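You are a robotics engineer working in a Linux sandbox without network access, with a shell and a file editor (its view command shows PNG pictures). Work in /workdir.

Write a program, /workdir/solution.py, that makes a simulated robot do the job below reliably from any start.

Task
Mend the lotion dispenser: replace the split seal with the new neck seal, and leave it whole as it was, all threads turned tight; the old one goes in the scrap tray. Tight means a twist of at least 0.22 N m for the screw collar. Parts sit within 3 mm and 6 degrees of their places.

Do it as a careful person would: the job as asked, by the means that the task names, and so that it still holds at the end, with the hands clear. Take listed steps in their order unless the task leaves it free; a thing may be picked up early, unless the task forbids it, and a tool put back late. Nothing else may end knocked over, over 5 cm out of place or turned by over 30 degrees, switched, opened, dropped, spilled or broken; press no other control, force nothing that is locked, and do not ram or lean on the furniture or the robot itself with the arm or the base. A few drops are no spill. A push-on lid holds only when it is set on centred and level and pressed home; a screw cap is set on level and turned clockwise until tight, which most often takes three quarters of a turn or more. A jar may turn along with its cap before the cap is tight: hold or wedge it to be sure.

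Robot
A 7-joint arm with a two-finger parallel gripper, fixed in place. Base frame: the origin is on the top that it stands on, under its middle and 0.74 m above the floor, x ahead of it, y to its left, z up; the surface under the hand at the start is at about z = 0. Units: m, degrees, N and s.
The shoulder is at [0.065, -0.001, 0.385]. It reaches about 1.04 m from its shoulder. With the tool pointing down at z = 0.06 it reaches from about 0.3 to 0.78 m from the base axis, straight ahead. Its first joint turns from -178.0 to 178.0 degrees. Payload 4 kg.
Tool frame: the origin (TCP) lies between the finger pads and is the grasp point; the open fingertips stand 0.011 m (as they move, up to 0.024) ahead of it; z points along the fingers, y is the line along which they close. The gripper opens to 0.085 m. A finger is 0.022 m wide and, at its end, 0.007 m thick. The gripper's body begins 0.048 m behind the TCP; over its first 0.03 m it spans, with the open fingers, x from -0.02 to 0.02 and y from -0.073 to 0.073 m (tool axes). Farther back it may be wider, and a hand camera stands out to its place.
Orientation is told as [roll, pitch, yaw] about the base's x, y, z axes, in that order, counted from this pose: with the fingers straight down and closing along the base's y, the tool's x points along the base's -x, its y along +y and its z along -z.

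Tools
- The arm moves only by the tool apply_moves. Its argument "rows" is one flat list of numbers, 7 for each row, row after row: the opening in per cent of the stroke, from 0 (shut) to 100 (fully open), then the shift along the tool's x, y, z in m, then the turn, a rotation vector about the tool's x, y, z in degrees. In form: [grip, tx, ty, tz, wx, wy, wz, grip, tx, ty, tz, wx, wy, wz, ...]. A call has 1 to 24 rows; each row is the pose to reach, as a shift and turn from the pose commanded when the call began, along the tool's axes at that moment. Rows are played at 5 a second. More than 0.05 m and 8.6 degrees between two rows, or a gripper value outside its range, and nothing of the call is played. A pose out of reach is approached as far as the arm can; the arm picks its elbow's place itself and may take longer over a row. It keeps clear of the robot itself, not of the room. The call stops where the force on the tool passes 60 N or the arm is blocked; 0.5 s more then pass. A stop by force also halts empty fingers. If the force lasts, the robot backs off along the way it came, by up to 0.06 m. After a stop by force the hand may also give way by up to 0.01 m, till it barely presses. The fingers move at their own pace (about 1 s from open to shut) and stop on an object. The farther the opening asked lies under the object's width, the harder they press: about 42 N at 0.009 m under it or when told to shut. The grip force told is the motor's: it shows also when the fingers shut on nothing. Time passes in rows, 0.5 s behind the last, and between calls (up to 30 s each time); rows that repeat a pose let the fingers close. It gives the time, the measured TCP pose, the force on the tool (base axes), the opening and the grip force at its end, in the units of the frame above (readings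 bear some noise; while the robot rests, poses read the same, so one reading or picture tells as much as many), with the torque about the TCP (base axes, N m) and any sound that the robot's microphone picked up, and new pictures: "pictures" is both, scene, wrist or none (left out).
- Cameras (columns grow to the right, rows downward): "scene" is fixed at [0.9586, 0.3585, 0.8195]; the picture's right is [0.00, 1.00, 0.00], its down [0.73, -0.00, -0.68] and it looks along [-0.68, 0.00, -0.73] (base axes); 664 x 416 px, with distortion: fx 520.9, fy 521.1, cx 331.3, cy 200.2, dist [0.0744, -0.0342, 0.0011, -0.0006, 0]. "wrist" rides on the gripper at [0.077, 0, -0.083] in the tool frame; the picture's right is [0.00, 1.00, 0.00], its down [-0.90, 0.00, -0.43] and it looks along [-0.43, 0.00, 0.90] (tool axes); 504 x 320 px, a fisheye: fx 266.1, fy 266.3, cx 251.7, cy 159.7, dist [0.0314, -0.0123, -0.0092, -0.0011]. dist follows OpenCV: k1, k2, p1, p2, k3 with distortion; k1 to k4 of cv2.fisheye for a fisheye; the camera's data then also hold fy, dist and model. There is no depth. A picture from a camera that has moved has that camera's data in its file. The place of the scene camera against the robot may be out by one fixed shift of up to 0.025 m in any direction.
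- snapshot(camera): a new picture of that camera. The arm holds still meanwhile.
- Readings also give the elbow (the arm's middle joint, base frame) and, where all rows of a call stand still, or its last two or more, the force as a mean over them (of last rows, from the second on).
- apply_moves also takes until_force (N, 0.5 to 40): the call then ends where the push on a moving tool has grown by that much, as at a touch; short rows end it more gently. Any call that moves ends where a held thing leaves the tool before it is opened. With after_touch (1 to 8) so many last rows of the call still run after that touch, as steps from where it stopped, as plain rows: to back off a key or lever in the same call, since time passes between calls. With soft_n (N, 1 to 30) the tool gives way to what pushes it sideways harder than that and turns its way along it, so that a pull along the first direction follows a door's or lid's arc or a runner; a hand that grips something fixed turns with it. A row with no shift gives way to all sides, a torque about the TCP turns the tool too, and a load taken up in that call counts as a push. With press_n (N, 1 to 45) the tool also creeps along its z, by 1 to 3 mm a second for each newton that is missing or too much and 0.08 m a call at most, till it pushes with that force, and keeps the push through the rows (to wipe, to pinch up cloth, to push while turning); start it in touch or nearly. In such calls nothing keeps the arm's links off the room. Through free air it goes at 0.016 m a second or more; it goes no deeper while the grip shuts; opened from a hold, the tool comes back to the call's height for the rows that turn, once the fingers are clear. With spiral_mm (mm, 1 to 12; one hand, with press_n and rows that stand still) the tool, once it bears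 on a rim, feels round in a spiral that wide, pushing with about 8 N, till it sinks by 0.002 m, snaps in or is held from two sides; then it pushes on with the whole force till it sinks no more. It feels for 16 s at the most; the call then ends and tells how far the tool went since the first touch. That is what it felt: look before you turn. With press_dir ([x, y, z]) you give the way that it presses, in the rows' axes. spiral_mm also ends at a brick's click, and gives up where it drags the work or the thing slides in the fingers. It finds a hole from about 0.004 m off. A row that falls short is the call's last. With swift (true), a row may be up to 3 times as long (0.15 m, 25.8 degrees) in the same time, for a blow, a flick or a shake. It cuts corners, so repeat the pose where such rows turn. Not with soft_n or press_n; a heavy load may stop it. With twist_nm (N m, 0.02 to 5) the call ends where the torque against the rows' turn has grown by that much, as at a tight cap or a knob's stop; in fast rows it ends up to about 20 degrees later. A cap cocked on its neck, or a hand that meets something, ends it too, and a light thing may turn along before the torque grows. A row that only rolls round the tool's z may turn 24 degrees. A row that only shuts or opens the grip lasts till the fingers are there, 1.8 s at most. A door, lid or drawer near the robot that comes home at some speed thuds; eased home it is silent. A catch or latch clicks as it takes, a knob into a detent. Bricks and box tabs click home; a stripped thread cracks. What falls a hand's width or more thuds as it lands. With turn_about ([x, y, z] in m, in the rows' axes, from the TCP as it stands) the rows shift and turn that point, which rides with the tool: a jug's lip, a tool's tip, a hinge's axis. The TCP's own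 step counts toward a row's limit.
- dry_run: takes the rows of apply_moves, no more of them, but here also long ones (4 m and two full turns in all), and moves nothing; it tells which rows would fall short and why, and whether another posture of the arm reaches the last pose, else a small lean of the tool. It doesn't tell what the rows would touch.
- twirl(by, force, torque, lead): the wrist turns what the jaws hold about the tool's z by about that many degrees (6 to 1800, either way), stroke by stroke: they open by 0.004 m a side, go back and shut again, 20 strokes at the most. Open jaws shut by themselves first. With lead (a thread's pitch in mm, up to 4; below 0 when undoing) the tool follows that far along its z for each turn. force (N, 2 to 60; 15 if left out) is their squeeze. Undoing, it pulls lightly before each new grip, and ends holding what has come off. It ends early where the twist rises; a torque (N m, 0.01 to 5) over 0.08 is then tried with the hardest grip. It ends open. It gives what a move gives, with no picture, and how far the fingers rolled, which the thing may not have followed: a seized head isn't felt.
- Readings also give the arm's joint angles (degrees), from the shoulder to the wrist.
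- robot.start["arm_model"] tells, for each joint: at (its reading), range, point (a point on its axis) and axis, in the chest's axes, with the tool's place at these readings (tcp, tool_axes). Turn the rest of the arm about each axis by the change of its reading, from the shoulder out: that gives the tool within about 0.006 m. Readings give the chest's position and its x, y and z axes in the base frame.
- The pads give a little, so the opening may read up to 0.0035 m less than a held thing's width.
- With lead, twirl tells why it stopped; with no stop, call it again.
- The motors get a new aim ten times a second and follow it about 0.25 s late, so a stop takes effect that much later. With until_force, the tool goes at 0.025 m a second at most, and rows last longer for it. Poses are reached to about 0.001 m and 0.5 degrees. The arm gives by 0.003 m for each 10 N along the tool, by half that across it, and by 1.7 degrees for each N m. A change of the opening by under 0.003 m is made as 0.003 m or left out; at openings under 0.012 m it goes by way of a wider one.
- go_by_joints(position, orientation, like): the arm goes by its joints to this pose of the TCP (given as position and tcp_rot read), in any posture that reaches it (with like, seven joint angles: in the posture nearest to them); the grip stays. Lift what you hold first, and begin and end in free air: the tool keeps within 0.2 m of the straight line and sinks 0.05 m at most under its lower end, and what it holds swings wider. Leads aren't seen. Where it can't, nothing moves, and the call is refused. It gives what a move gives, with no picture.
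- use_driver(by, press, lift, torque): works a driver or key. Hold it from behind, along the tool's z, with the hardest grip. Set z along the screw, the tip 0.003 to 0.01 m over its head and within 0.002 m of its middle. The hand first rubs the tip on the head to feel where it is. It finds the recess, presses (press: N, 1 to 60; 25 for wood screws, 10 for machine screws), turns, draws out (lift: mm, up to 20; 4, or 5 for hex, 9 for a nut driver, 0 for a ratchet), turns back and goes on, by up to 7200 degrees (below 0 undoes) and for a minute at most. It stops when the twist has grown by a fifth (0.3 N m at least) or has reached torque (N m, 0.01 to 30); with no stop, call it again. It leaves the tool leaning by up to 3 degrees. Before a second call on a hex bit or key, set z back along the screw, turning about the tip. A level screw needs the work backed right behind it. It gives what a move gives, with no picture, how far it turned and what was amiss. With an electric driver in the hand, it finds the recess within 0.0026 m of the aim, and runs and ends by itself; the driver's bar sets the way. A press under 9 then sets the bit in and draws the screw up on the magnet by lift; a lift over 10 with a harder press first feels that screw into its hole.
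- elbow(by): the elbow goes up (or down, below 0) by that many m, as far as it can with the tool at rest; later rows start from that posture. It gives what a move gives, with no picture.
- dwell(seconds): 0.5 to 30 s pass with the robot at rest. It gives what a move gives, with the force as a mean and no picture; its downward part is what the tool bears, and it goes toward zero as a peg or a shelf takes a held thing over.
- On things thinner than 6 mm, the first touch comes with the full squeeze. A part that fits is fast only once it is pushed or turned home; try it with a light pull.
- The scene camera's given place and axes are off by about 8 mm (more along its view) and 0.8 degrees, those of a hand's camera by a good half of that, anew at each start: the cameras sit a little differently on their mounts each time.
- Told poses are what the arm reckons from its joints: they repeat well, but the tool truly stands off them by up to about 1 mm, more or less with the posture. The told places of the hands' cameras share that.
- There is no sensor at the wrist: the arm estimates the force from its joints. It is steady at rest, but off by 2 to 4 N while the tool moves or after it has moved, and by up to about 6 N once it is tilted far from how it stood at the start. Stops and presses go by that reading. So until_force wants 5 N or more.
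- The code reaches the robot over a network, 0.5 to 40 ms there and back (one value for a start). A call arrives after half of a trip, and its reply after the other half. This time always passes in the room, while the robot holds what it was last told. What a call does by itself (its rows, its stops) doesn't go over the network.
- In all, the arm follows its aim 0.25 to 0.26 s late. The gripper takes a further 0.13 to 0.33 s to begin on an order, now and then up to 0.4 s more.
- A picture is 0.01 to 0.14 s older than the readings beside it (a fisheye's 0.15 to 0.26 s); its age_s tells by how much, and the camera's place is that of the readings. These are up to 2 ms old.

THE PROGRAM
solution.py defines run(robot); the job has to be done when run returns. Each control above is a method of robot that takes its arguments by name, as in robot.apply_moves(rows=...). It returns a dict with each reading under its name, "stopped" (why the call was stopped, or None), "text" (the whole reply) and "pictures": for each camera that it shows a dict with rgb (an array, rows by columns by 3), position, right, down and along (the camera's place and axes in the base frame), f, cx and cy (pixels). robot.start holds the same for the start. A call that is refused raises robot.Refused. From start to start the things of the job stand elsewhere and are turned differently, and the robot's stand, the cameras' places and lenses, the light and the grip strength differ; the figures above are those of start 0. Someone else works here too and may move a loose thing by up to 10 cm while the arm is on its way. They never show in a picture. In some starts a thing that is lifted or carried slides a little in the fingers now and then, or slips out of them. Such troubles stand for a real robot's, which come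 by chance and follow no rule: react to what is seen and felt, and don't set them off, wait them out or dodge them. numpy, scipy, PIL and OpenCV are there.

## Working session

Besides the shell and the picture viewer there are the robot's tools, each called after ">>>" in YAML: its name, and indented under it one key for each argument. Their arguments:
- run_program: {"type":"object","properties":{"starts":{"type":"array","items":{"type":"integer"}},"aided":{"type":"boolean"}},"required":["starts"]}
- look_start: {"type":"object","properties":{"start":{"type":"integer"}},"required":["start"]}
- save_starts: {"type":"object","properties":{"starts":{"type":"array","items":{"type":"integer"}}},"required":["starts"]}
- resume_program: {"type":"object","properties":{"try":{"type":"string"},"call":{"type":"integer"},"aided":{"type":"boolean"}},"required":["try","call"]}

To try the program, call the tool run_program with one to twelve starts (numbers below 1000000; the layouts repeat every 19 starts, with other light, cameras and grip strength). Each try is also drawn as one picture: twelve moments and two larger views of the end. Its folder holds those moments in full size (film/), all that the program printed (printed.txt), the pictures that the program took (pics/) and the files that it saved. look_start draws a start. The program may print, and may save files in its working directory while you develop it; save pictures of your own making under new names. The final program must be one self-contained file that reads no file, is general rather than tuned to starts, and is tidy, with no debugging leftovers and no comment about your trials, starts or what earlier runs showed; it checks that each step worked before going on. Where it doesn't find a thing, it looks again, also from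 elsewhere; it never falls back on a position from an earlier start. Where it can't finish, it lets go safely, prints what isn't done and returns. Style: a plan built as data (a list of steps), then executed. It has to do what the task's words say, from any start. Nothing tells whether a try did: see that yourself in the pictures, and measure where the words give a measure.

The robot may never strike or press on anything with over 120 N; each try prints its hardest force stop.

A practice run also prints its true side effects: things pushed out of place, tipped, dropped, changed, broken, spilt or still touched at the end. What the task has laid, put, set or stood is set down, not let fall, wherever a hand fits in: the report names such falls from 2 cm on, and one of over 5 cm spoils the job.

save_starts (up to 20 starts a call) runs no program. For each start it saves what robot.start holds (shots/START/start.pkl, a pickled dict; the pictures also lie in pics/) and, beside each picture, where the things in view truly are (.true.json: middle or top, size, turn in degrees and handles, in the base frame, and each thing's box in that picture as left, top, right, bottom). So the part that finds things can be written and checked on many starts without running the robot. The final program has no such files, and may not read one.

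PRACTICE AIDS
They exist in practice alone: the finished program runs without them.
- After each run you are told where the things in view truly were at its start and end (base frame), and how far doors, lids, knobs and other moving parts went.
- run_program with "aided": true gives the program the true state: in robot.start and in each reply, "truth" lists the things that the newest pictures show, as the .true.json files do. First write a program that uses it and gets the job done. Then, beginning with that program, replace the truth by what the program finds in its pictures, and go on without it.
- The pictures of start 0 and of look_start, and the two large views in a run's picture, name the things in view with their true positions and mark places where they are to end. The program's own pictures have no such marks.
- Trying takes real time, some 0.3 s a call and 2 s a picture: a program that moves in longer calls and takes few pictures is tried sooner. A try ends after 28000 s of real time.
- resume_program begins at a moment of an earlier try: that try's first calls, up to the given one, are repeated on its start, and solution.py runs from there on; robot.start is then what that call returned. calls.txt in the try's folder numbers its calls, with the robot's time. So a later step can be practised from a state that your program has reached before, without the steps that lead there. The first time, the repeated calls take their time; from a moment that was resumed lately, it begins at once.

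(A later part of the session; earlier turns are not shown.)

View /workdir/v/s0.png

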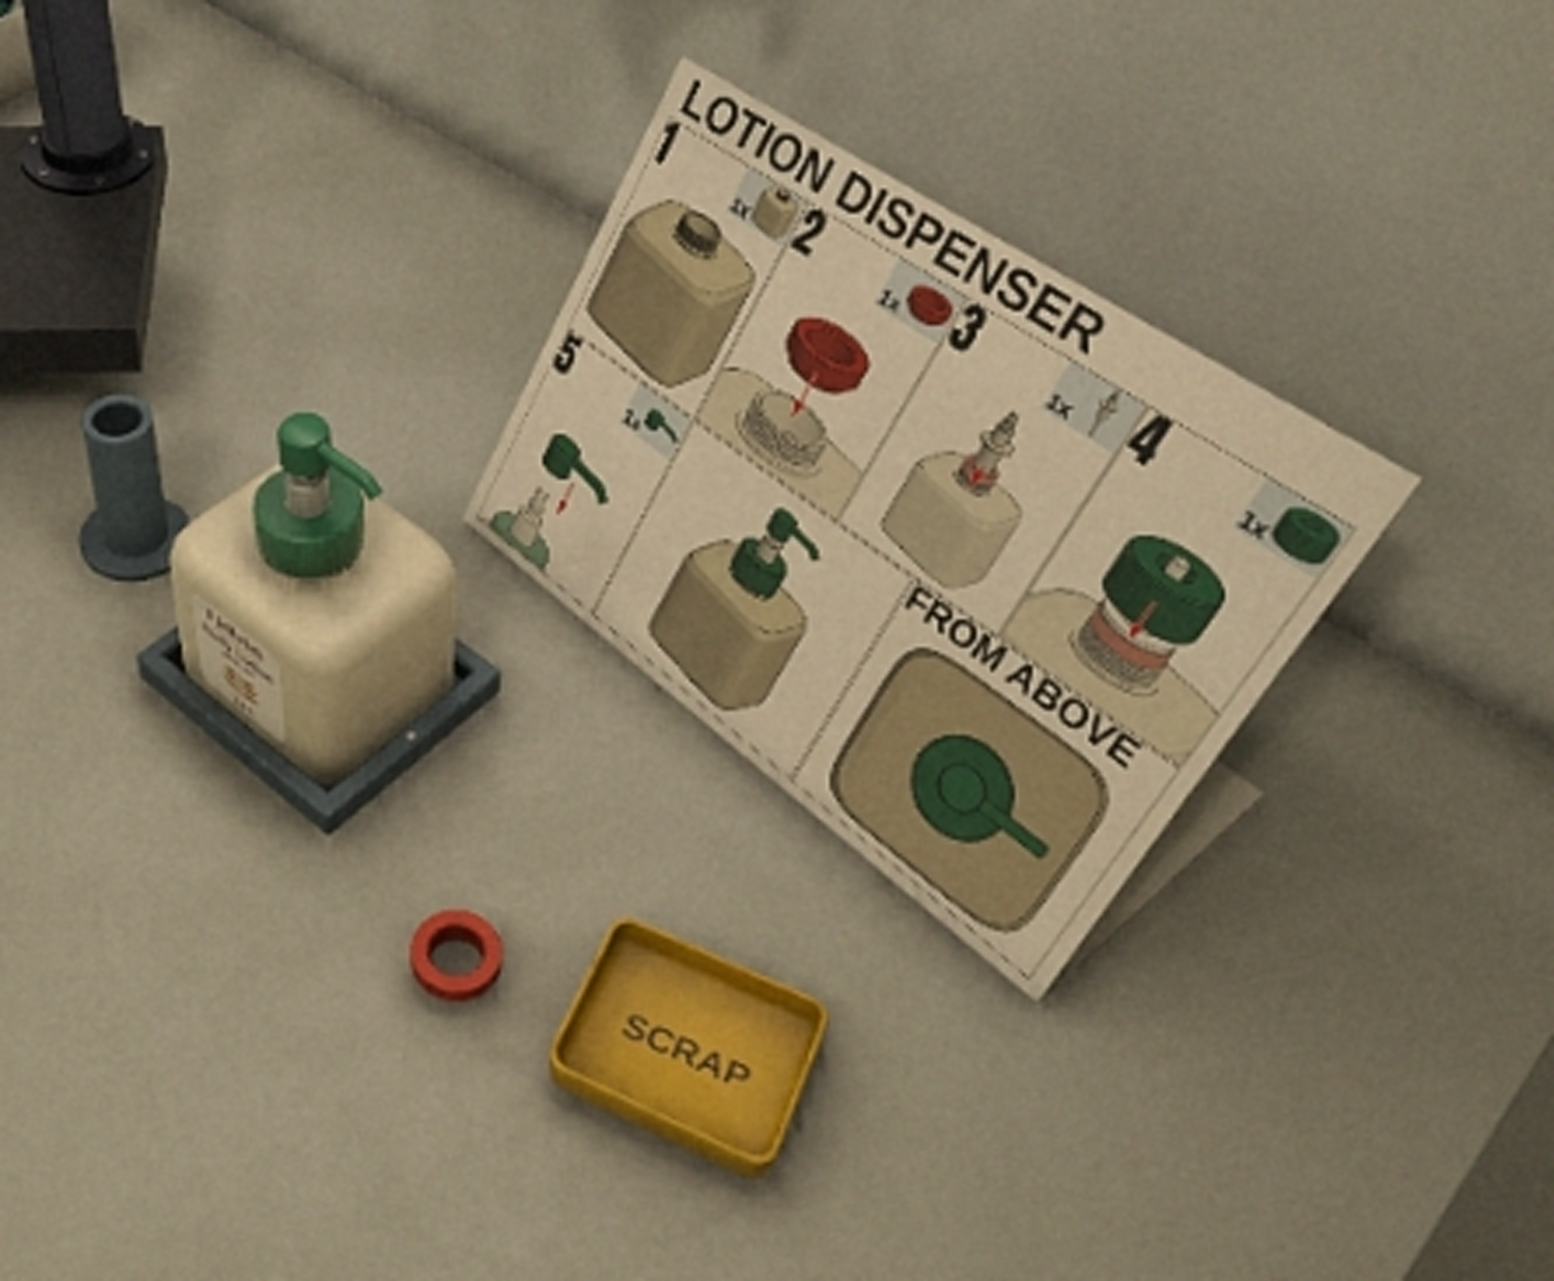

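View /workdir/v/m0.png

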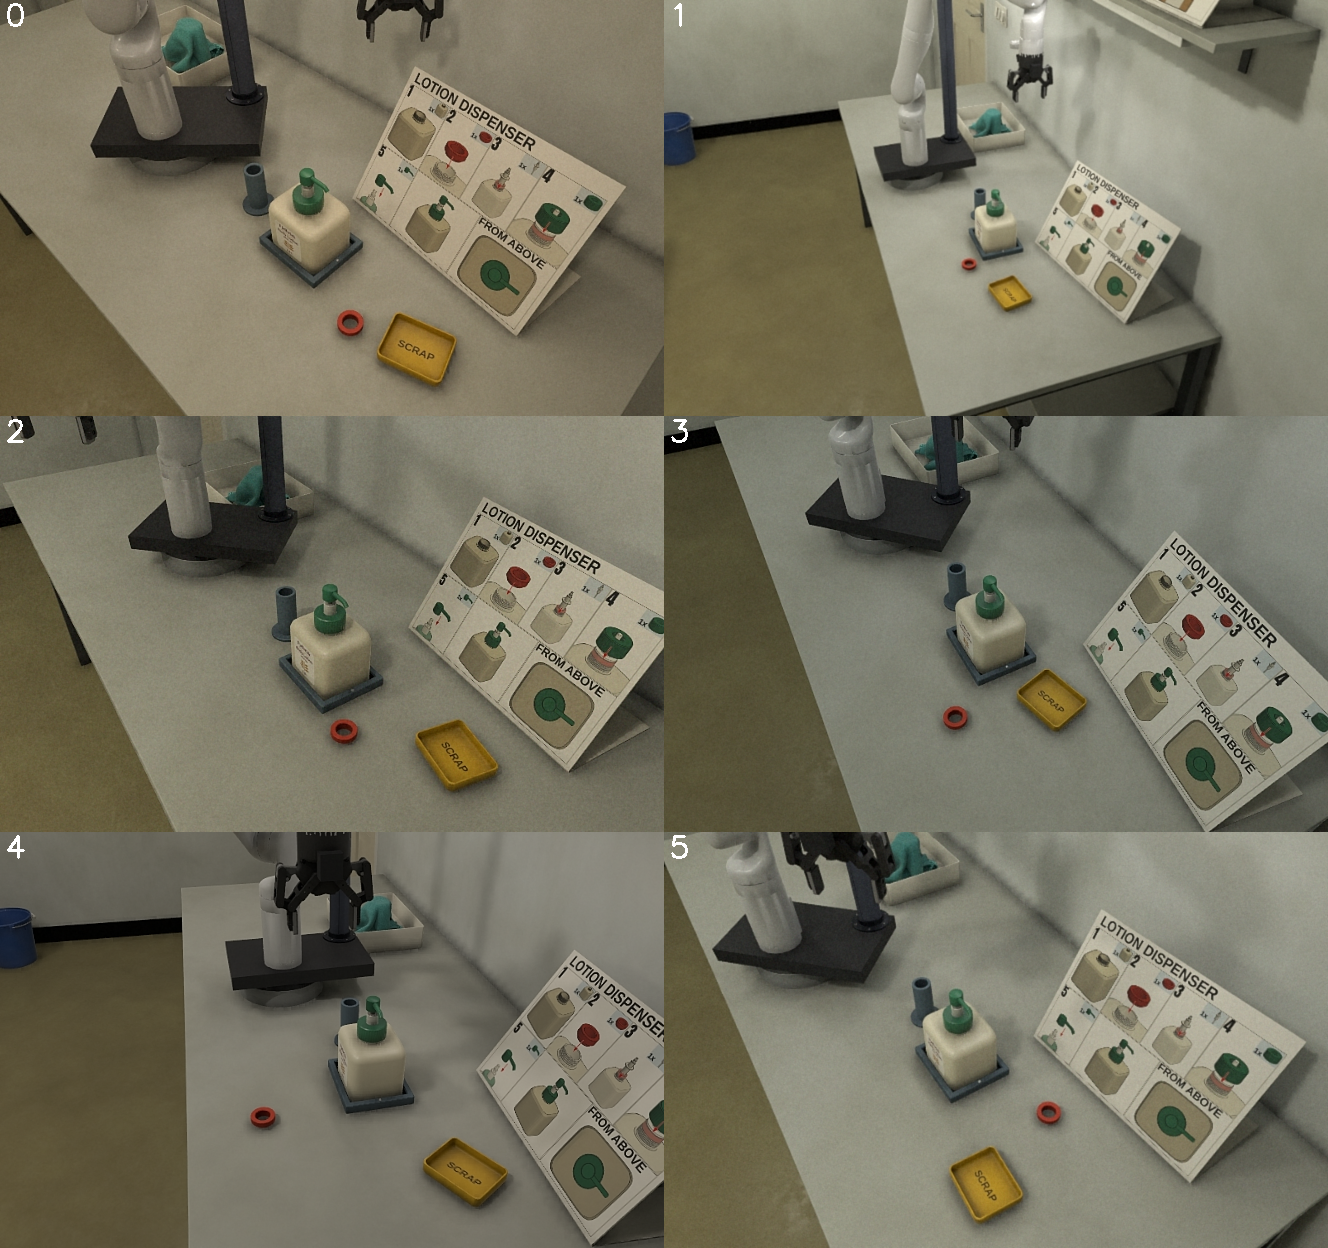

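View /workdir/v/m6.png

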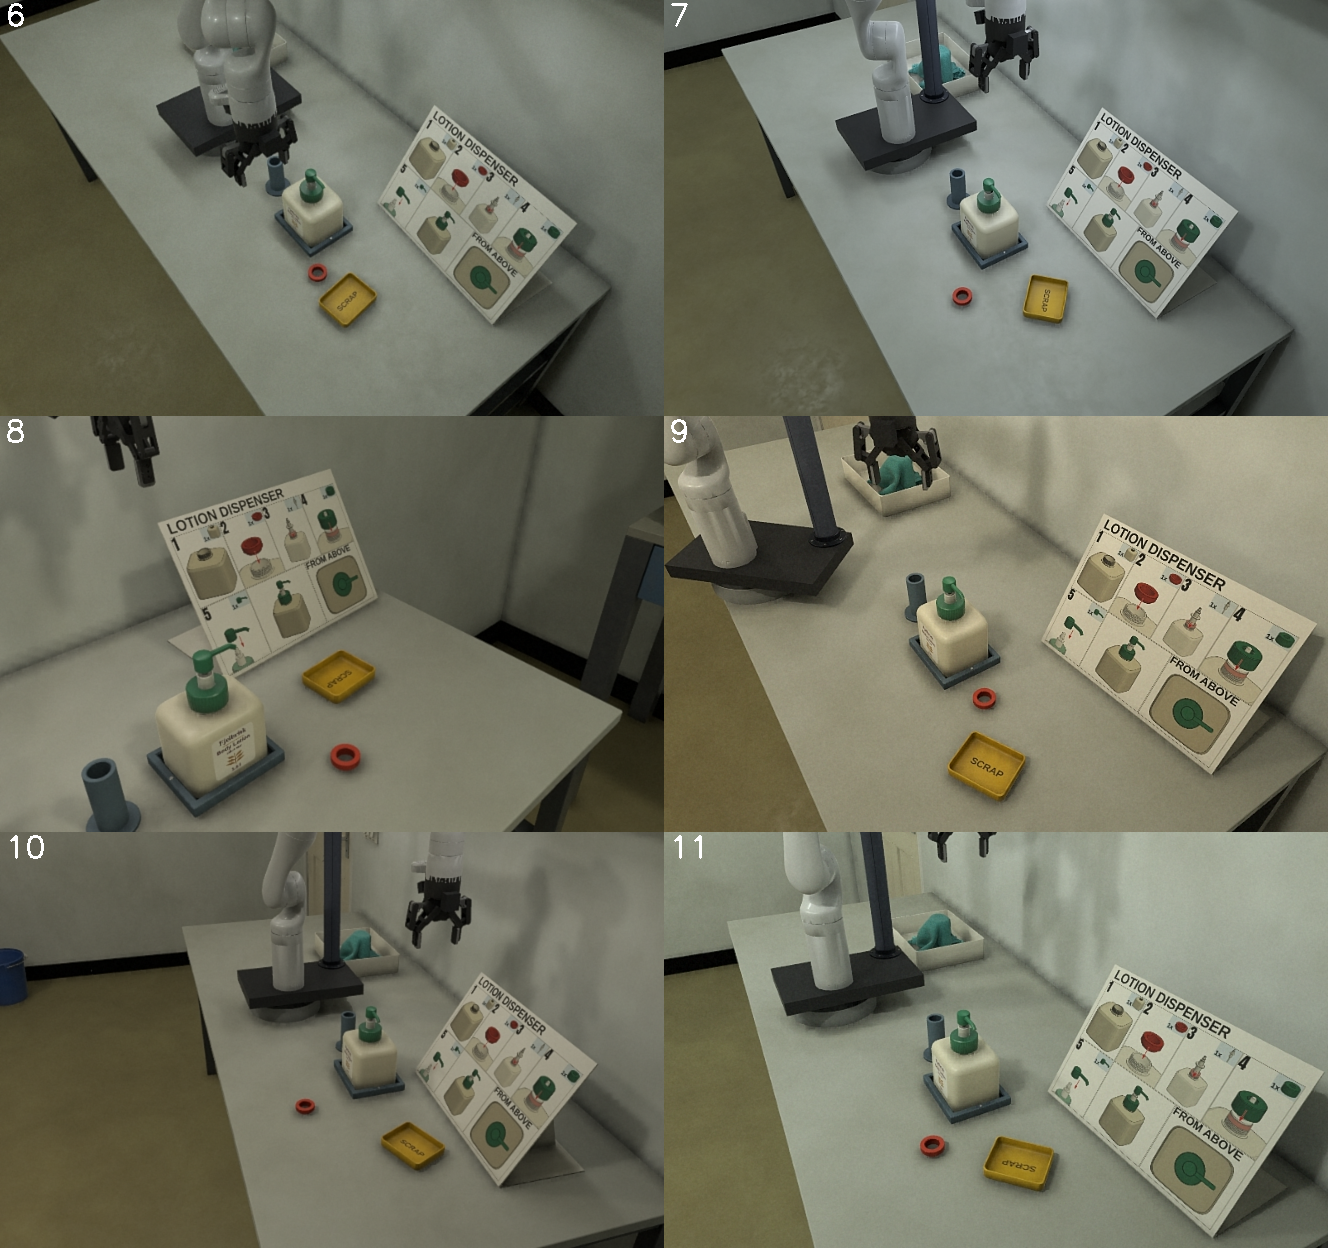

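View /workdir/v/m12.png

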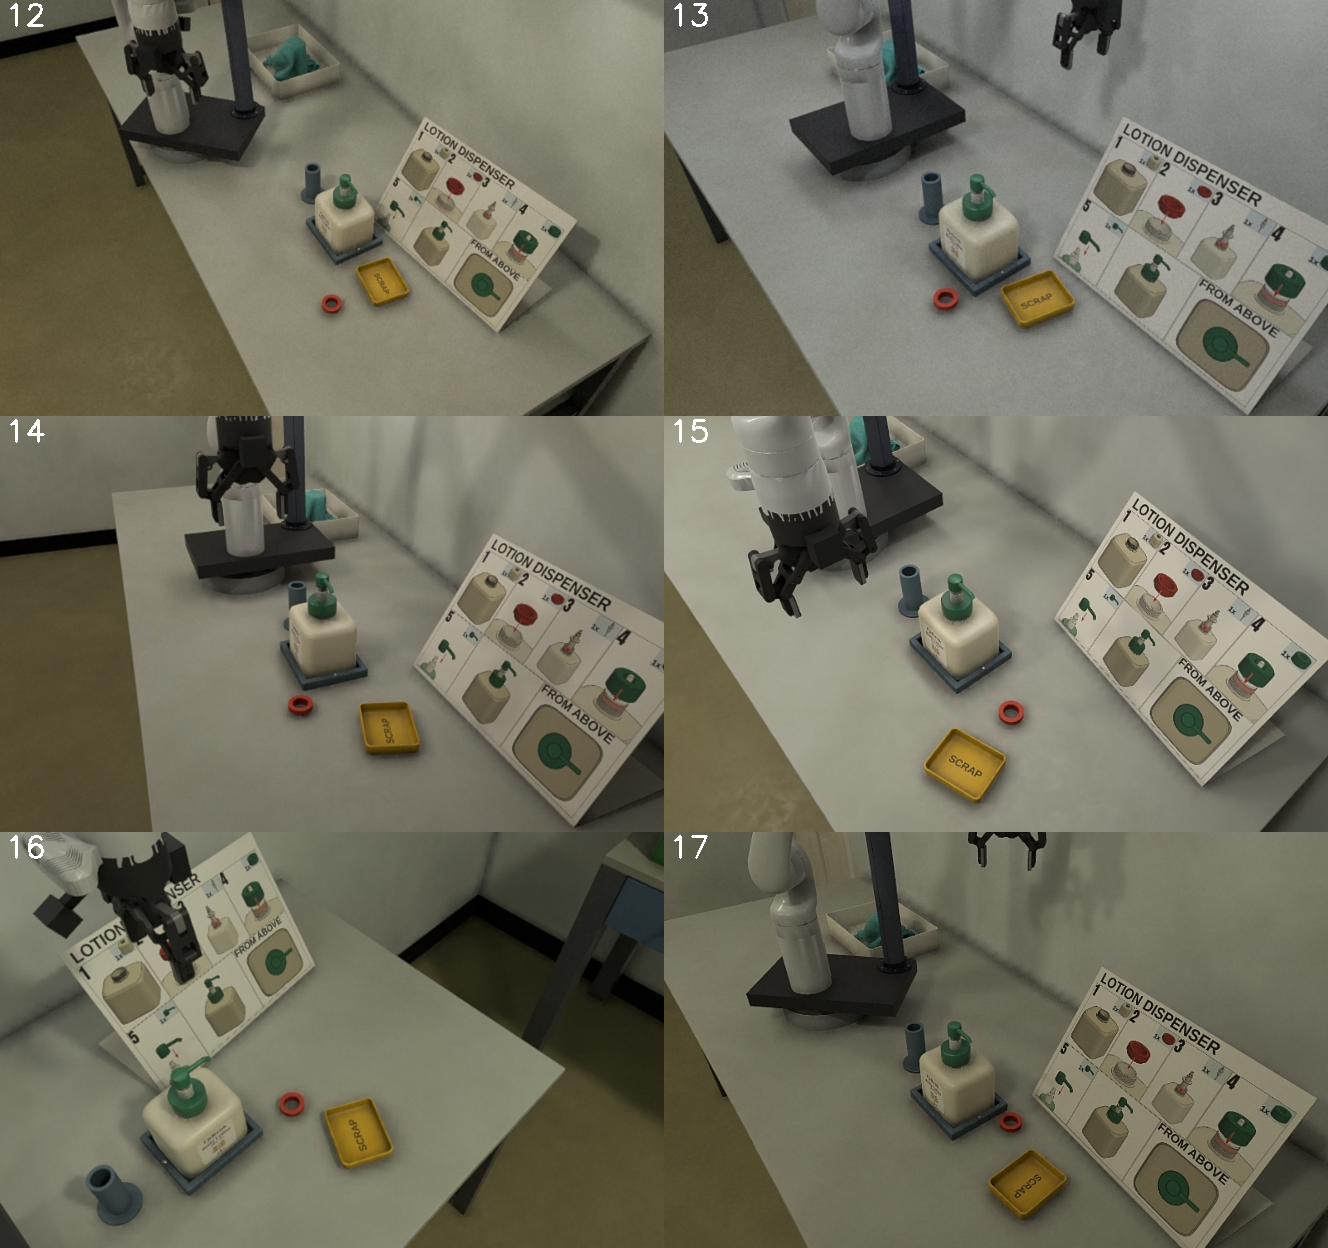

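```bash
cd /workdir; cat > xlib.py <<'EOF'
import numpy as np, cv2, pickle
from scipy.spatial.transform import Rotation as Rot
R0 = np.diag([-1.0, 1.0, -1.0])
def ori(yaw, pitch=0.0, roll=0.0):
    return Rot.from_euler('z', yaw, degrees=True).as_matrix() @ Rot.from_euler('xy', [roll, pitch], degrees=True).as_matrix() @ R0
class Arm:
    def __init__(s, robot):
        s.r = robot; s.last = robot.start; s.grip = min(100, robot.start['width']/0.085*100); s.log=[]
    @property
    def p(s): return np.array(s.last['position'], float)
    @property
    def R(s): return Rot.from_euler('xyz', s.last['tcp_rot'], degrees=True).as_matrix() @ R0
    def show(s, tag=''):
        l = s.last
        print(tag, 't', l['t'], 'p', l['position'], 'r', l['tcp_rot'], 'F', l['contact_force'], 'T', l['torque'], 'w', l['width'], 'g', l['grip_force'], 'stop', l['stopped'], {k:v for k,v in l.items() if k not in ('t','position','tcp_rot','contact_force','torque','width','grip_force','stopped','text','pictures','truth','joint angles','elbow','chest position','chest axes','arm_model')})
    def rows(s, rows, **k):
        s.last = s.r.apply_moves(rows=[float(x) for r in rows for x in r], **k); return s.last
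    def go(s, p, R=None, step=0.04, astep=8.0, **k):
        for _ in range(5):
            R1 = s.R if R is None else R
            d = s.R.T @ (np.array(p) - s.p); w = Rot.from_matrix(s.R.T @ R1).as_rotvec(degrees=True)
            n = max(1, int(np.ceil(max(np.linalg.norm(d)/step, np.linalg.norm(w)/astep))))
            m = min(n, 24)
            s.rows([[s.grip, *(d*i/n), *(w*i/n)] for i in range(1, m+1)], **k)
            if m == n or s.last['stopped']: break
        return s.last
    def jaw(s, width, n=1, **k):
        s.grip = float(np.clip(width/0.085*100, 0, 100))
        return s.rows([[s.grip,0,0,0,0,0,0]]*n, **k)
    def snap(s, cam='wrist', tag=''):
        r = s.r.snapshot(camera=cam)
        s.log.append(dict(tag=tag, cam=cam, pic=r['pictures'][cam], p=s.p, R=s.R, truth=r.get('truth'), width=s.last['width']))
        return r
    def save(s): pickle.dump(s.log, open('log.pkl','wb'))
def thing(r, name):
    for t in r['truth'] if isinstance(r['truth'], list) else r['truth']['things']:
        if t['name']==name: return t
EOF
cat > x1.py <<'EOF'
def run(robot):
    a = Arm(robot)
    print(robot.start['truth'])
    c = np.array(thing(robot.start,'screw collar')['centre']); yaw = thing(robot.start,'screw collar')['yaw']
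    seal = np.array(thing(robot.start,'neck seal')['centre'])
    u = np.array([np.cos(np.radians(yaw)), np.sin(np.radians(yaw)), 0]); v=np.array([-u[1],u[0],0])
    a.go([c[0],c[1],0.36], ori(yaw)); a.show(); r=a.snap(tag='top36'); print(r['text']); print(r.keys())
    a.go([c[0],c[1],0.28], ori(yaw)); a.show(); a.snap(tag='top28')
    a.go([c[0],c[1],0.225], ori(yaw)); a.show(); a.snap(tag='top225')
    a.go([c[0],c[1],0.225], ori(yaw+90)); a.show(); a.snap(tag='top225_90'); print(a.last['joint angles'])
    a.go([c[0],c[1],0.225]-v*0.03, ori(yaw+90,-20)); a.show(); a.snap(tag='top225_90t'); print(a.last['joint angles'])
    a.go([c[0],c[1],0.225], ori(yaw-90)); a.show(); a.snap(tag='top225_-90'); print(a.last['joint angles'])
    st = c - 0.15*u
    a.go([st[0],st[1],0.225], ori(yaw)); a.show(); a.snap(tag='stand')
    a.go([st[0],st[1],0.16], ori(yaw+90)); a.show(); a.snap(tag='stand90')
    a.go([st[0],st[1],0.26], ori(yaw)); a.show()
    a.go([seal[0],seal[1],0.26], ori(yaw)); a.show()
    a.go([seal[0],seal[1],0.10], ori(yaw+90)); a.show(); a.snap(tag='seal10')
    a.go([seal[0],seal[1],0.03], ori(yaw+90)); a.show(); a.snap(tag='seal3'); a.snap('scene')
    a.go([seal[0],seal[1],0.26], ori(yaw)); a.show()
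    a.save()
EOF
cat xlib.py x1.py > solution.py
```

```text
(no output)
```

>>> run_program:
  starts: [4]
  aided: true

```text
start 4: the program ran to its end; ended at 29 s after 24 calls; force stops 0; side effects: none; picture: runs/002_start4/film.png
truly, at the start (base frame, m): neck seal middle [0.511, -0.112, 0.008], turned 65.0 degrees; lotion pump middle [0.45, 0.11, 0.12], turned 0.0 degrees; screw collar middle [0.45, 0.11, 0.135], turned 0.0 degrees; pump head middle [0.47, 0.11, 0.189], turned 0.0 degrees; scrap top [0.715, 0.196, 0.004], turned 30.0 degrees; bulk lotion bottle middle [0.45, 0.11, 0.069], turned 0.0 degrees
truly, at the end (base frame, m): neck seal middle [0.511, -0.112, 0.008], turned 65.0 degrees; lotion pump middle [0.45, 0.11, 0.12], turned 0.0 degrees; screw collar middle [0.45, 0.11, 0.135], turned 0.0 degrees; pump head middle [0.47, 0.11, 0.189], turned 0.0 degrees; scrap top [0.715, 0.196, 0.004], turned 30.0 degrees; bulk lotion bottle middle [0.45, 0.11, 0.069], turned 0.0 degrees; scrap tray middle [0.715, 0.196, 0.011], turned 30.0 degrees
.5, -1.2, -0.2] T [0.13, 0.11, 0.09] w 0.0852 g 0.1 stop None {'out of reach, approached as far as the arm can': 'row 12 (row 12: joint 6, 7 at its end (1 is at the shoulder); short by 0.001 m and 5.0 degrees)', "joints allow a turn about the tool's z of": [360.0, 0.0]}
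[-21.4, 90.8, -118.8, 108.6, 80.9, 117.2, 175.4]
 t 7.2 p [0.4481, 0.1094, 0.2258] r [-0.1, -1.0, 84.7] F [1.7, -1.0, -1.5] T [0.08, 0.14, 0.04] w 0.0852 g 0.1 stop None {'out of reach, approached as far as the arm can': 'row 1 (row 1: joint 6, 7 at its end (1 is at the shoulder); short by 0.009 m and 6.0 degrees)', "joints allow a turn about the tool's z of": [360.0, 0.0]}
[-21.9, 90.9, -119.1, 109.1, 80.9, 116.8, 175.6]
 t 12.1 p [0.4503, 0.11, 0.2248] r [0.1, -0.3, -89.9] F [0.3, 1.2, -1.7] T [-0.32, 0.01, -0.01] w 0.0852 g 0.1 stop None {"joints allow a turn about the tool's z of": [310.0, -170.0]}
[-29.1, 61.3, -86.4, 108.2, 63.6, 78.6, 14.7]
 t 15.1 p [0.2995, 0.1105, 0.2253] r [0.4, -0.3, 0.0] F [0.9, -1.0, 0.4] T [0.08, 0.03, -0.01] w 0.0852 g 0.1 stop None {"joints allow a turn about the tool's z of": [360.0, -120.0]}
 t 18.1 p [0.2997, 0.1097, 0.1593] r [0.5, 0.2, 89.8] F [1.8, -0.3, 0.0] T [0.06, 0.27, 0.1] w 0.0852 g 0.1 stop None {"joints allow a turn about the tool's z of": [360.0, -30.0]}
 t 21.0 p [0.2995, 0.1095, 0.2605] r [0.2, -0.3, 0.0] F [1.4, 0.6, -1.3] T [-0.22, 0.24, 0.04] w 0.0852 g 0.1 stop None {"joints allow a turn about the tool's z of": [320.0, -120.0]}
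 t 23.8 p [0.5114, -0.1104, 0.2611] r [-0.1, -0.1, 0.3] F [0.4, 0.1, -1.1] T [-0.09, 0.14, 0.04] w 0.0852 g 0.1 stop None {"joints allow a turn about the tool's z of": [360.0, -40.0]}
 t 27.0 p [0.5102, -0.1113, 0.1801] r [0.0, 0.3, 44.8] F [0.5, -0.7, -0.7] T [0.01, 0.12, 0.02] w 0.0852 g 0.0 stop None {'out of reach, approached as far as the arm can': 'row 7 (row 7: joint 6, 7 at its end (1 is at the shoulder); short by 0.014 m and 8.0 degrees)', "joints allow a turn about the tool's z of": [350.0, 0.0]}
 t 27.7 p [0.5102, -0.1112, 0.1801] r [0.0, 0.3, 44.8] F [0.6, -0.5, -0.4] T [-0.01, 0.12, 0.05] w 0.0852 g 0.1 stop None {'out of reach, approached as far as the arm can': 'row 1 (row 1: joint 6, 7 at its end (1 is at the shoulder); short by 0.025 m and 8.0 degrees)', "joints allow a turn about the tool's z of": [350.0, 0.0]}
 t 29.4 p [0.5101, -0.1118, 0.2597] r [-0.1, -0.4, -0.3] F [0.0, 2.8, -2.0] T [-0.44, 0.05, -0.06] w 0.0852 g 0.1 stop None {"joints allow a turn about the tool's z of": [360.0, -40.0]}
```

```bash
cd /workdir; ls runs/002_start4 runs/002_start4/pics; head -c 3000 runs/002_start4/printed.txt; cat > mont.py <<'EOF'
import sys, pickle, cv2, numpy as np
def montage(ims, cols, out, scale=1):
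    h=max(i.shape[0] for i in ims); w=max(i.shape[1] for i in ims)
    ims=[cv2.copyMakeBorder(i,0,h-i.shape[0],0,w-i.shape[1],0) for i in ims]
    while len(ims)%cols: ims.append(np.zeros_like(ims[0]))
    m=np.vstack([np.hstack(ims[i:i+cols]) for i in range(0,len(ims),cols)])
    if scale!=1: m=cv2.resize(m,None,fx=scale,fy=scale,interpolation=cv2.INTER_CUBIC if scale>1 else cv2.INTER_AREA)
    cv2.imwrite(out,m)
if __name__=='__main__':
    log=pickle.load(open(sys.argv[1]+'/log.pkl','rb'))
    cols=int(sys.argv[2]); scale=float(sys.argv[3])
    idx=[int(i) for i in sys.argv[4].split(',')] if len(sys.argv)>4 and sys.argv[4]!='all' else range(len(log))
    crop=[int(i) for i in sys.argv[5].split(',')] if len(sys.argv)>5 else None
    ims=[]
    for i in idx:
        im=log[i]['pic']['rgb'][:,:,::-1].copy()
        if crop: im=im[crop[1]:crop[3],crop[0]:crop[2]].copy()
        elif im.shape[1]>504: im=cv2.resize(im,(504,316),interpolation=cv2.INTER_AREA)
        im=cv2.resize(im,None,fx=scale,fy=scale,interpolation=cv2.INTER_CUBIC if scale>1 else cv2.INTER_AREA)
        cv2.putText(im,f"{i} {log[i]['tag']}",(3,14),0,0.5,(255,255,0),1); ims.append(im)
    montage(ims,cols,'v/m.png')
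EOF
python3 mont.py runs/002_start4 3 1
```

```text
runs/002_start4:
calls.txt
film
film.png
log.pkl
pics
printed.txt
solution.py

runs/002_start4/pics:
000_scene.json
000_scene.png
000_wrist.json
000_wrist.png
002_wrist.json
002_wrist.png
004_wrist.json
004_wrist.png
006_wrist.json
006_wrist.png
009_wrist.json
009_wrist.png
011_wrist.json
011_wrist.png
014_wrist.json
014_wrist.png
016_wrist.json
016_wrist.png
019_wrist.json
019_wrist.png
024_wrist.json
024_wrist.png
026_wrist.json
026_wrist.png
027_scene.json
027_scene.png
[{'name': 'neck seal', 'centre': [0.511, -0.112, 0.008], 'size': [0.045, 0.045, 0.016], 'yaw': 65.0, 'tilt': 0, 'foot_top_z': [0.0, 0.016]}, {'name': 'lotion pump', 'centre': [0.45, 0.11, 0.12], 'size': [0.043, 0.043, 0.141], 'yaw': 0.0, 'tilt': 0, 'foot_top_z': [0.049, 0.19]}, {'name': 'screw collar', 'centre': [0.45, 0.11, 0.135], 'size': [0.056, 0.056, 0.028], 'yaw': 0.0, 'tilt': 0, 'foot_top_z': [0.121, 0.15]}, {'name': 'pump head', 'centre': [0.47, 0.11, 0.189], 'size': [0.065, 0.026, 0.022], 'yaw': 0.0, 'tilt': 0, 'foot_top_z': [0.178, 0.2]}, {'name': 'scrap', 'top': [0.715, 0.196, 0.004], 'size': [0.104, 0.084], 'yaw': 30.0}, {'name': 'bulk lotion bottle', 'centre': [0.45, 0.11, 0.069], 'size': [0.13, 0.11, 0.128], 'yaw': 0.0, 'tilt': 0, 'foot_top_z': [0.005, 0.133]}]
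 t 1.3 p [0.4492, 0.1103, 0.3608] r [-0.1, -0.1, 0.0] F [0.8, -1.1, -0.9] T [0.06, 0.1, -0.01] w 0.0852 g 0.0 stop None {"joints allow a turn about the tool's z of": [340.0, -70.0]}
taken
dict_keys(['stopped', 'text', 'taken', 'truth', 'pictures'])
 t 2.4 p [0.4504, 0.1095, 0.2788] r [-0.1, 0.1, 0.0] F [2.5, -0.1, 0.2] T [-0.07, 0.43, 0.09] w 0.0852 g 0.1 stop None {"joints allow a turn about the tool's z of": [360.0, -80.0]}
 t 3.3 p [0.4501, 0.1111, 0.225] r [0.0, 0.0, 0.0] F [0.4, -0.3, -1.4] T [-0.1, 0.1, 0.0] w 0.0852 g 0.1 stop None {"joints allow a turn about the tool's z of": [360.0, -80.0]}
 t 6.5 p [0.4487, 0.1099, 0.2253] r [0.1, -0.2, 84.7] F [1.5, -1.2, -0.2] T [0.13, 0.11, 0.09] w 0.0852 g 0.1 stop None {'out of reach, approached as far as the arm can': 'row 12 (row 12: joint 6, 7 at its end (1 is at the shoulder); short by 0.001 m and 5.0 degrees)', "joints allow a turn about the tool's z of": [360.0, 0.0]}
[-21.4, 90.8, -118.8, 108.6, 80.9, 117.2, 175.4]
 t 7.2 p [0.4481, 0.1094, 0.2258] r [-0.1, -1.0, 84.7] F [1.7, -1.0, -1.5] T [0.08, 0.14, 0.04] w 0.0852 g 0.1 stop None {'out of reach, approached as far as the arm can': 'row 1 (row 1: joint 6, 7 at its end (1 is at the shoulder); short by 0.009 m and 6.0 degrees)', "joints allow a turn about the tool's z of": [360.0, 0.0]}
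[-21.9, 90.9, -119.1, 109.1, 80.9, 116.8, 175.6]
 t 12.1 p [0.4503, 0.11, 0.2248] r [0.1, -0.3, -89.9] F [0.3, 1.2, -1.7] T [-0.32, 0.01, -0.01] w 0.0852 g 0.1 stop None {"joints allow a turn about the tool's z of": [310.0, -170.0]}
[-29.1, 61.3, -86.4, 108.2, 63.6, 78.6, 14.7]
 t 15.1 p [0.2995, 0.1105, 0.2253] r [0.4, -0.3, 0.0] F [0.9, -1.0, 0.4] T [0.08, 0.03, -0.01] w 0.0852 g 0.1 stop None {"joints allow a turn about the tool's z of": [360.0, -120.0]}
 t 18.1 p [0.2997, 0.1097, 0.1593] r [0.5, 0.2, 89.8] F [1.8, -0.3, 0.0] T [0.06, 0.27, 0.1] w 0.0852 g 0.1 stop None {"joints allow a turn about the tool's z of": [360.0, -30.0]}
 t 21.0 p [0.2995, 0.1095, 0.2605] r [0.2, -0.3, 0.0] F [1.4, 0.6, -1.3] T [-0.22, 0.24, 0.04] w 0.0852 g 0.1 stop None {"joints allow a turn about the tool's z of": [320.0, -120.0]}
 t 23.8 p [0.5114, -0.1104, 0.2611] r [-0.1, -0.1, 0.3] F [0.4, 0.1, -1.1] T
```

View /workdir/v/m.png

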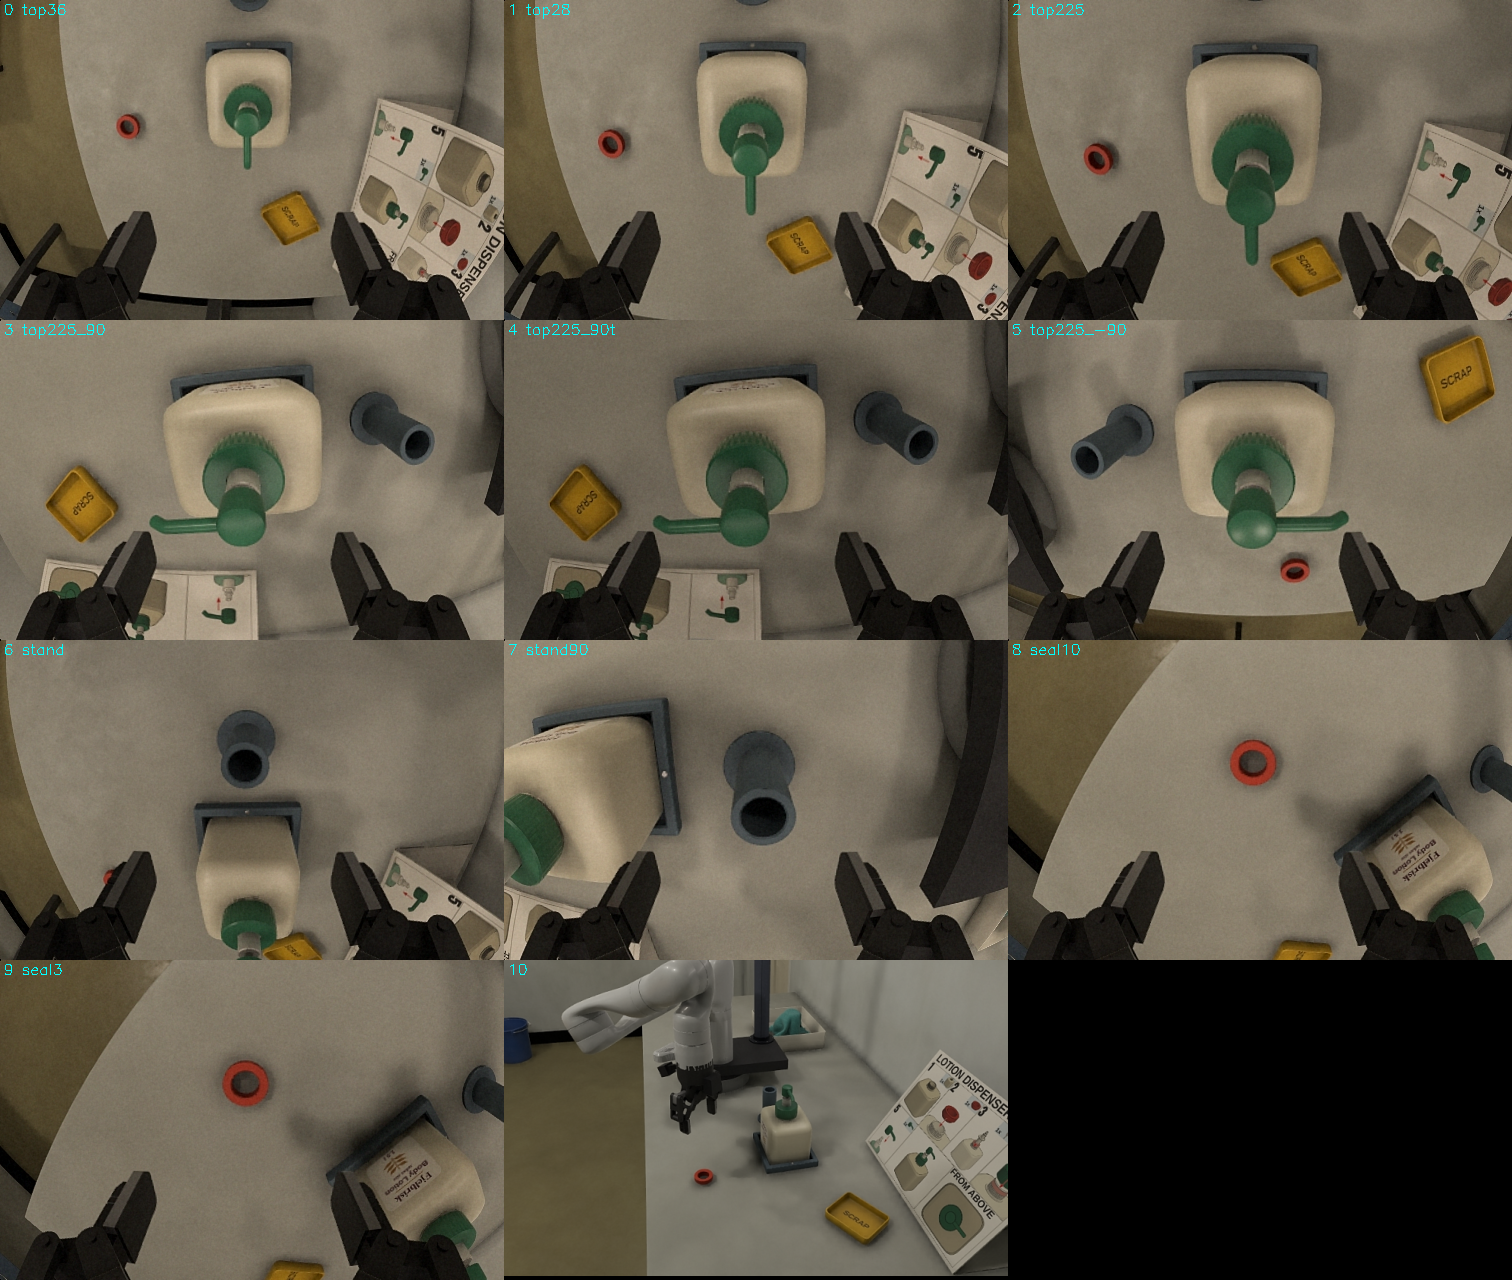

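```bash
cd /workdir; cat >> xlib.py <<'EOF'
def tip(w): return 0.011+np.sqrt(0.0575**2-(0.037-(0.085-w)/2)**2)-0.044
def home(a, p, yaw):
    az = np.degrees(np.arctan2(p[1], p[0]-0.06))
    j7 = (180 - az + yaw + 180) % 360 - 180
    a.last = a.r.go_by_joints(position=list(map(float,p)), orientation=[0,0,float((yaw+180)%360-180)], like=[az,15,0,90,0,75,j7])
def pt(r, names=None):
    for t in r['truth']:
        if names is None or any(n in t['name'] for n in names): print('      ', t['name'], t.get('centre',t.get('top')), t['size'], 'yaw', t['yaw'], 'tilt', t.get('tilt'), t.get('foot_top_z'))
EOF
sed -i "s/'arm_model')})/'arm_model',\"joints allow a turn about the tool's z of\")})/" xlib.py
cat > x2.py <<'EOF'
def run(robot):
    a = Arm(robot)
    c = np.array(thing(robot.start,'screw collar')['centre']); yaw = thing(robot.start,'screw collar')['yaw']
    u = np.array([np.cos(np.radians(yaw)), np.sin(np.radians(yaw)), 0]); v=np.array([-u[1],u[0],0])
    Y = yaw-180
    P = lambda z, du=0, dv=0: np.array([c[0],c[1],z])+du*u+dv*v
    home(a, P(0.34), Y); a.show('home'); print(a.last['joint angles'])
    a.go(P(0.24), ori(Y)); a.jaw(0.05); a.snap(tag='above')
    a.go(P(0.204), ori(Y), step=0.01); a.go(P(0.204), ori(Y)); a.show('at head'); a.snap(tag='at head')
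    a.jaw(0.0,3); a.show('gripped'); a.snap(tag='grip')
    for i in range(8):
        a.rows([[0,0,0,-0.003,0,0,0]]*1); a.show('pull')
    a.go(P(0.26), ori(Y)); a.show('up'); pt(a.snap(tag='head up'),['head','pump','bottle'])
    a.go(P(0.26,0,-0.14), ori(Y)); a.go(P(0.04,0,-0.14), ori(Y)); a.snap(tag='head low'); a.snap('scene')
    a.go(P(0.02,0,-0.14), ori(Y), step=0.004, until_force=6); a.show('down')
    a.jaw(0.05); a.show('open'); pt(a.snap(tag='head put'),['head'])
    a.go(P(0.10,0,-0.14), ori(Y)); pt(a.snap(tag='head put'),['head'])
    a.go(P(0.26,0,-0.14), ori(Y)); a.jaw(0.085); a.go(P(0.22), ori(Y)); a.snap(tag='no head'); print(a.last['joint angles'])
    a.go(P(0.20,0,-0.06), ori(Y+90,-35)); a.snap(tag='side');a.show('side')
    a.go(P(0.22), ori(Y)); a.show('back');  print(a.last['joint angles'])
    a.save()
EOF
cat xlib.py x2.py > solution.py
```

```text
(no output)
```

>>> run_program:
  starts: [4]
  aided: true

```text
start 4: the program ran to its end; ended at 38 s after 35 calls; force stops 0; side effects: none; picture: runs/003_start4/film.png
truly, at the start (base frame, m): neck seal middle [0.511, -0.112, 0.008], turned 65.0 degrees; lotion pump middle [0.45, 0.11, 0.12], turned 0.0 degrees; screw collar middle [0.45, 0.11, 0.135], turned 0.0 degrees; pump head middle [0.47, 0.11, 0.189], turned 0.0 degrees; scrap top [0.715, 0.196, 0.004], turned 30.0 degrees; bulk lotion bottle middle [0.45, 0.11, 0.069], turned 0.0 degrees
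truly, at the end (base frame, m): neck seal middle [0.511, -0.112, 0.008], turned 65.0 degrees; lotion pump middle [0.451, 0.11, 0.12], turned 0.0 degrees; screw collar middle [0.45, 0.11, 0.135], turned 0.0 degrees; pump head middle [0.47, -0.03, 0.011], turned 0.0 degrees; scrap top [0.715, 0.196, 0.004], turned 30.0 degrees; bulk lotion bottle middle [0.45, 0.11, 0.069], turned 0.0 degrees; scrap tray middle [0.715, 0.196, 0.011], turned 30.0 degrees; dispenser leaflet middle [0.673, 0.423, 0.133], turned -3.0 degrees
T [-0.13, -0.01, -0.09] w 0.0261 g 39.6 stop None {}
pull t 15.8 p [0.4495, 0.1096, 0.2076] r [0.0, -0.3, -180.0] F [-0.5, -0.5, -10.2] T [0.16, 0.01, -0.04] w 0.0261 g 39.9 stop None {}
pull t 16.6 p [0.4506, 0.1096, 0.2144] r [0.0, -0.1, 180.0] F [-0.2, 0.7, -0.5] T [-0.2, 0.16, 0.01] w 0.0261 g 40.1 stop None {'heard': 'pop'}
pull t 17.4 p [0.4501, 0.1096, 0.2159] r [0.0, -0.2, 180.0] F [0.8, -1.0, -0.1] T [0.12, 0.12, 0.01] w 0.0261 g 39.8 stop None {}
pull t 18.1 p [0.4496, 0.1099, 0.2192] r [0.0, -0.2, -180.0] F [1.2, -0.6, -1.0] T [0.06, 0.21, -0.04] w 0.0261 g 39.6 stop None {}
pull t 18.8 p [0.4502, 0.1095, 0.2226] r [0.0, -0.2, 180.0] F [1.0, 1.4, -1.2] T [-0.34, 0.23, -0.02] w 0.0261 g 40.0 stop None {}
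pull t 19.5 p [0.4503, 0.1097, 0.2259] r [0.0, -0.1, 180.0] F [0.1, 0.1, -1.1] T [-0.12, 0.0, -0.04] w 0.0261 g 39.7 stop None {}
pull t 20.2 p [0.4497, 0.1095, 0.2286] r [0.0, -0.2, 180.0] F [0.4, 0.5, -2.2] T [-0.24, 0.1, -0.08] w 0.0261 g 40.2 stop None {}
up t 20.9 p [0.45, 0.1097, 0.2602] r [0.0, 0.0, 180.0] F [0.9, -0.3, -1.4] T [-0.09, 0.15, 0.05] w 0.0261 g 39.5 stop None {}
       lotion pump [0.451, 0.11, 0.12] [0.043, 0.043, 0.141] yaw 0.0 tilt 0 [0.049, 0.19]
       pump head [0.47, 0.11, 0.245] [0.065, 0.026, 0.022] yaw 0.0 tilt 1 [0.234, 0.256]
       bulk lotion bottle [0.45, 0.11, 0.069] [0.13, 0.11, 0.128] yaw 0.0 tilt 0 [0.005, 0.133]
down t 25.6 p [0.4506, -0.0302, 0.0258] r [0.1, 0.1, -180.0] F [0.0, 0.8, 2.6] T [-0.23, -0.01, 0.04] w 0.0261 g 39.8 stop stopped in row 5: the force on the tool changed by as much as was asked; the commanded pose now lies on the row's line, as far along as the tool got {'stopped in row 5': "the force on the tool changed by as much as was asked; the commanded pose now lies on the row's line, as far along as the tool got"}
open t 26.9 p [0.4506, -0.0302, 0.0257] r [0.1, 0.1, -180.0] F [0.2, 0.4, 2.0] T [-0.21, -0.01, 0.04] w 0.0501 g 0.1 stop None {'mean force': [0.12, 0.49, 2.19]}
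       pump head [0.47, -0.03, 0.011] [0.065, 0.026, 0.022] yaw 0.0 tilt 0 [0.0, 0.022]
       pump head [0.47, -0.03, 0.011] [0.065, 0.026, 0.022] yaw 0.0 tilt 0 [0.0, 0.022]
[20.7, 27.1, 7.0, 110.2, -4.6, 43.1, -11.2]
side t 34.9 p [0.4503, 0.05, 0.2004] r [-0.3, -34.9, -89.8] F [0.5, -0.8, -0.5] T [-0.09, 0.16, -0.12] w 0.0852 g 0.1 stop None {}
back t 37.8 p [0.4494, 0.1093, 0.2204] r [-0.1, 0.1, 179.5] F [0.0, -1.5, -2.0] T [0.15, -0.02, -0.18] w 0.0852 g 0.1 stop None {}
[20.5, 26.8, 6.9, 110.4, -4.7, 43.0, -11.4]
```

```bash
cd /workdir; head -8 runs/003_start4/printed.txt; tail -5 runs/003_start4/calls.txt | cut -c1-200; python3 mont.py runs/003_start4 3 1.0 0,1,2,3,4,6,7,8,9
```

```text
home t 8.1 p [0.45, 0.1101, 0.3401] r [-0.1, -0.2, -180.0] F [0.2, 0.0, -1.5] T [-0.1, 0.04, -0.07] w 0.0852 g 0.1 stop None {}
[22.9, 17.0, 9.7, 99.2, -3.3, 64.3, -12.1]
at head t 12.5 p [0.4499, 0.1095, 0.204] r [-0.3, -0.1, -180.0] F [0.7, 0.9, -0.4] T [-0.29, 0.05, -0.01] w 0.0504 g 0.0 stop None {}
gripped t 14.4 p [0.4497, 0.1095, 0.2042] r [0.0, -0.2, 180.0] F [2.0, 1.1, -1.2] T [-0.26, 0.14, -0.04] w 0.0261 g 40.0 stop None {'mean force': [1.38, 1.08, -0.84]}
pull t 15.1 p [0.4494, 0.1095, 0.2043] r [0.0, -0.2, 180.0] F [2.2, 1.5, -9.4] T [-0.13, -0.01, -0.09] w 0.0261 g 39.6 stop None {}
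pull t 15.8 p [0.4495, 0.1096, 0.2076] r [0.0, -0.3, -180.0] F [-0.5, -0.5, -10.2] T [0.16, 0.01, -0.04] w 0.0261 g 39.9 stop None {}
pull t 16.6 p [0.4506, 0.1096, 0.2144] r [0.0, -0.1, 180.0] F [-0.2, 0.7, -0.5] T [-0.2, 0.16, 0.01] w 0.0261 g 40.1 stop None {'heard': 'pop'}
pull t 17.4 p [0.4501, 0.1096, 0.2159] r [0.0, -0.2, 180.0] F [0.8, -1.0, -0.1] T [0.12, 0.12, 0.01] w 0.0261 g 39.8 stop None {}
31 32.0 s apply_moves
32 32.0 s snapshot
33 34.9 s apply_moves
34 34.9 s snapshot
35 37.8 s apply_moves
```

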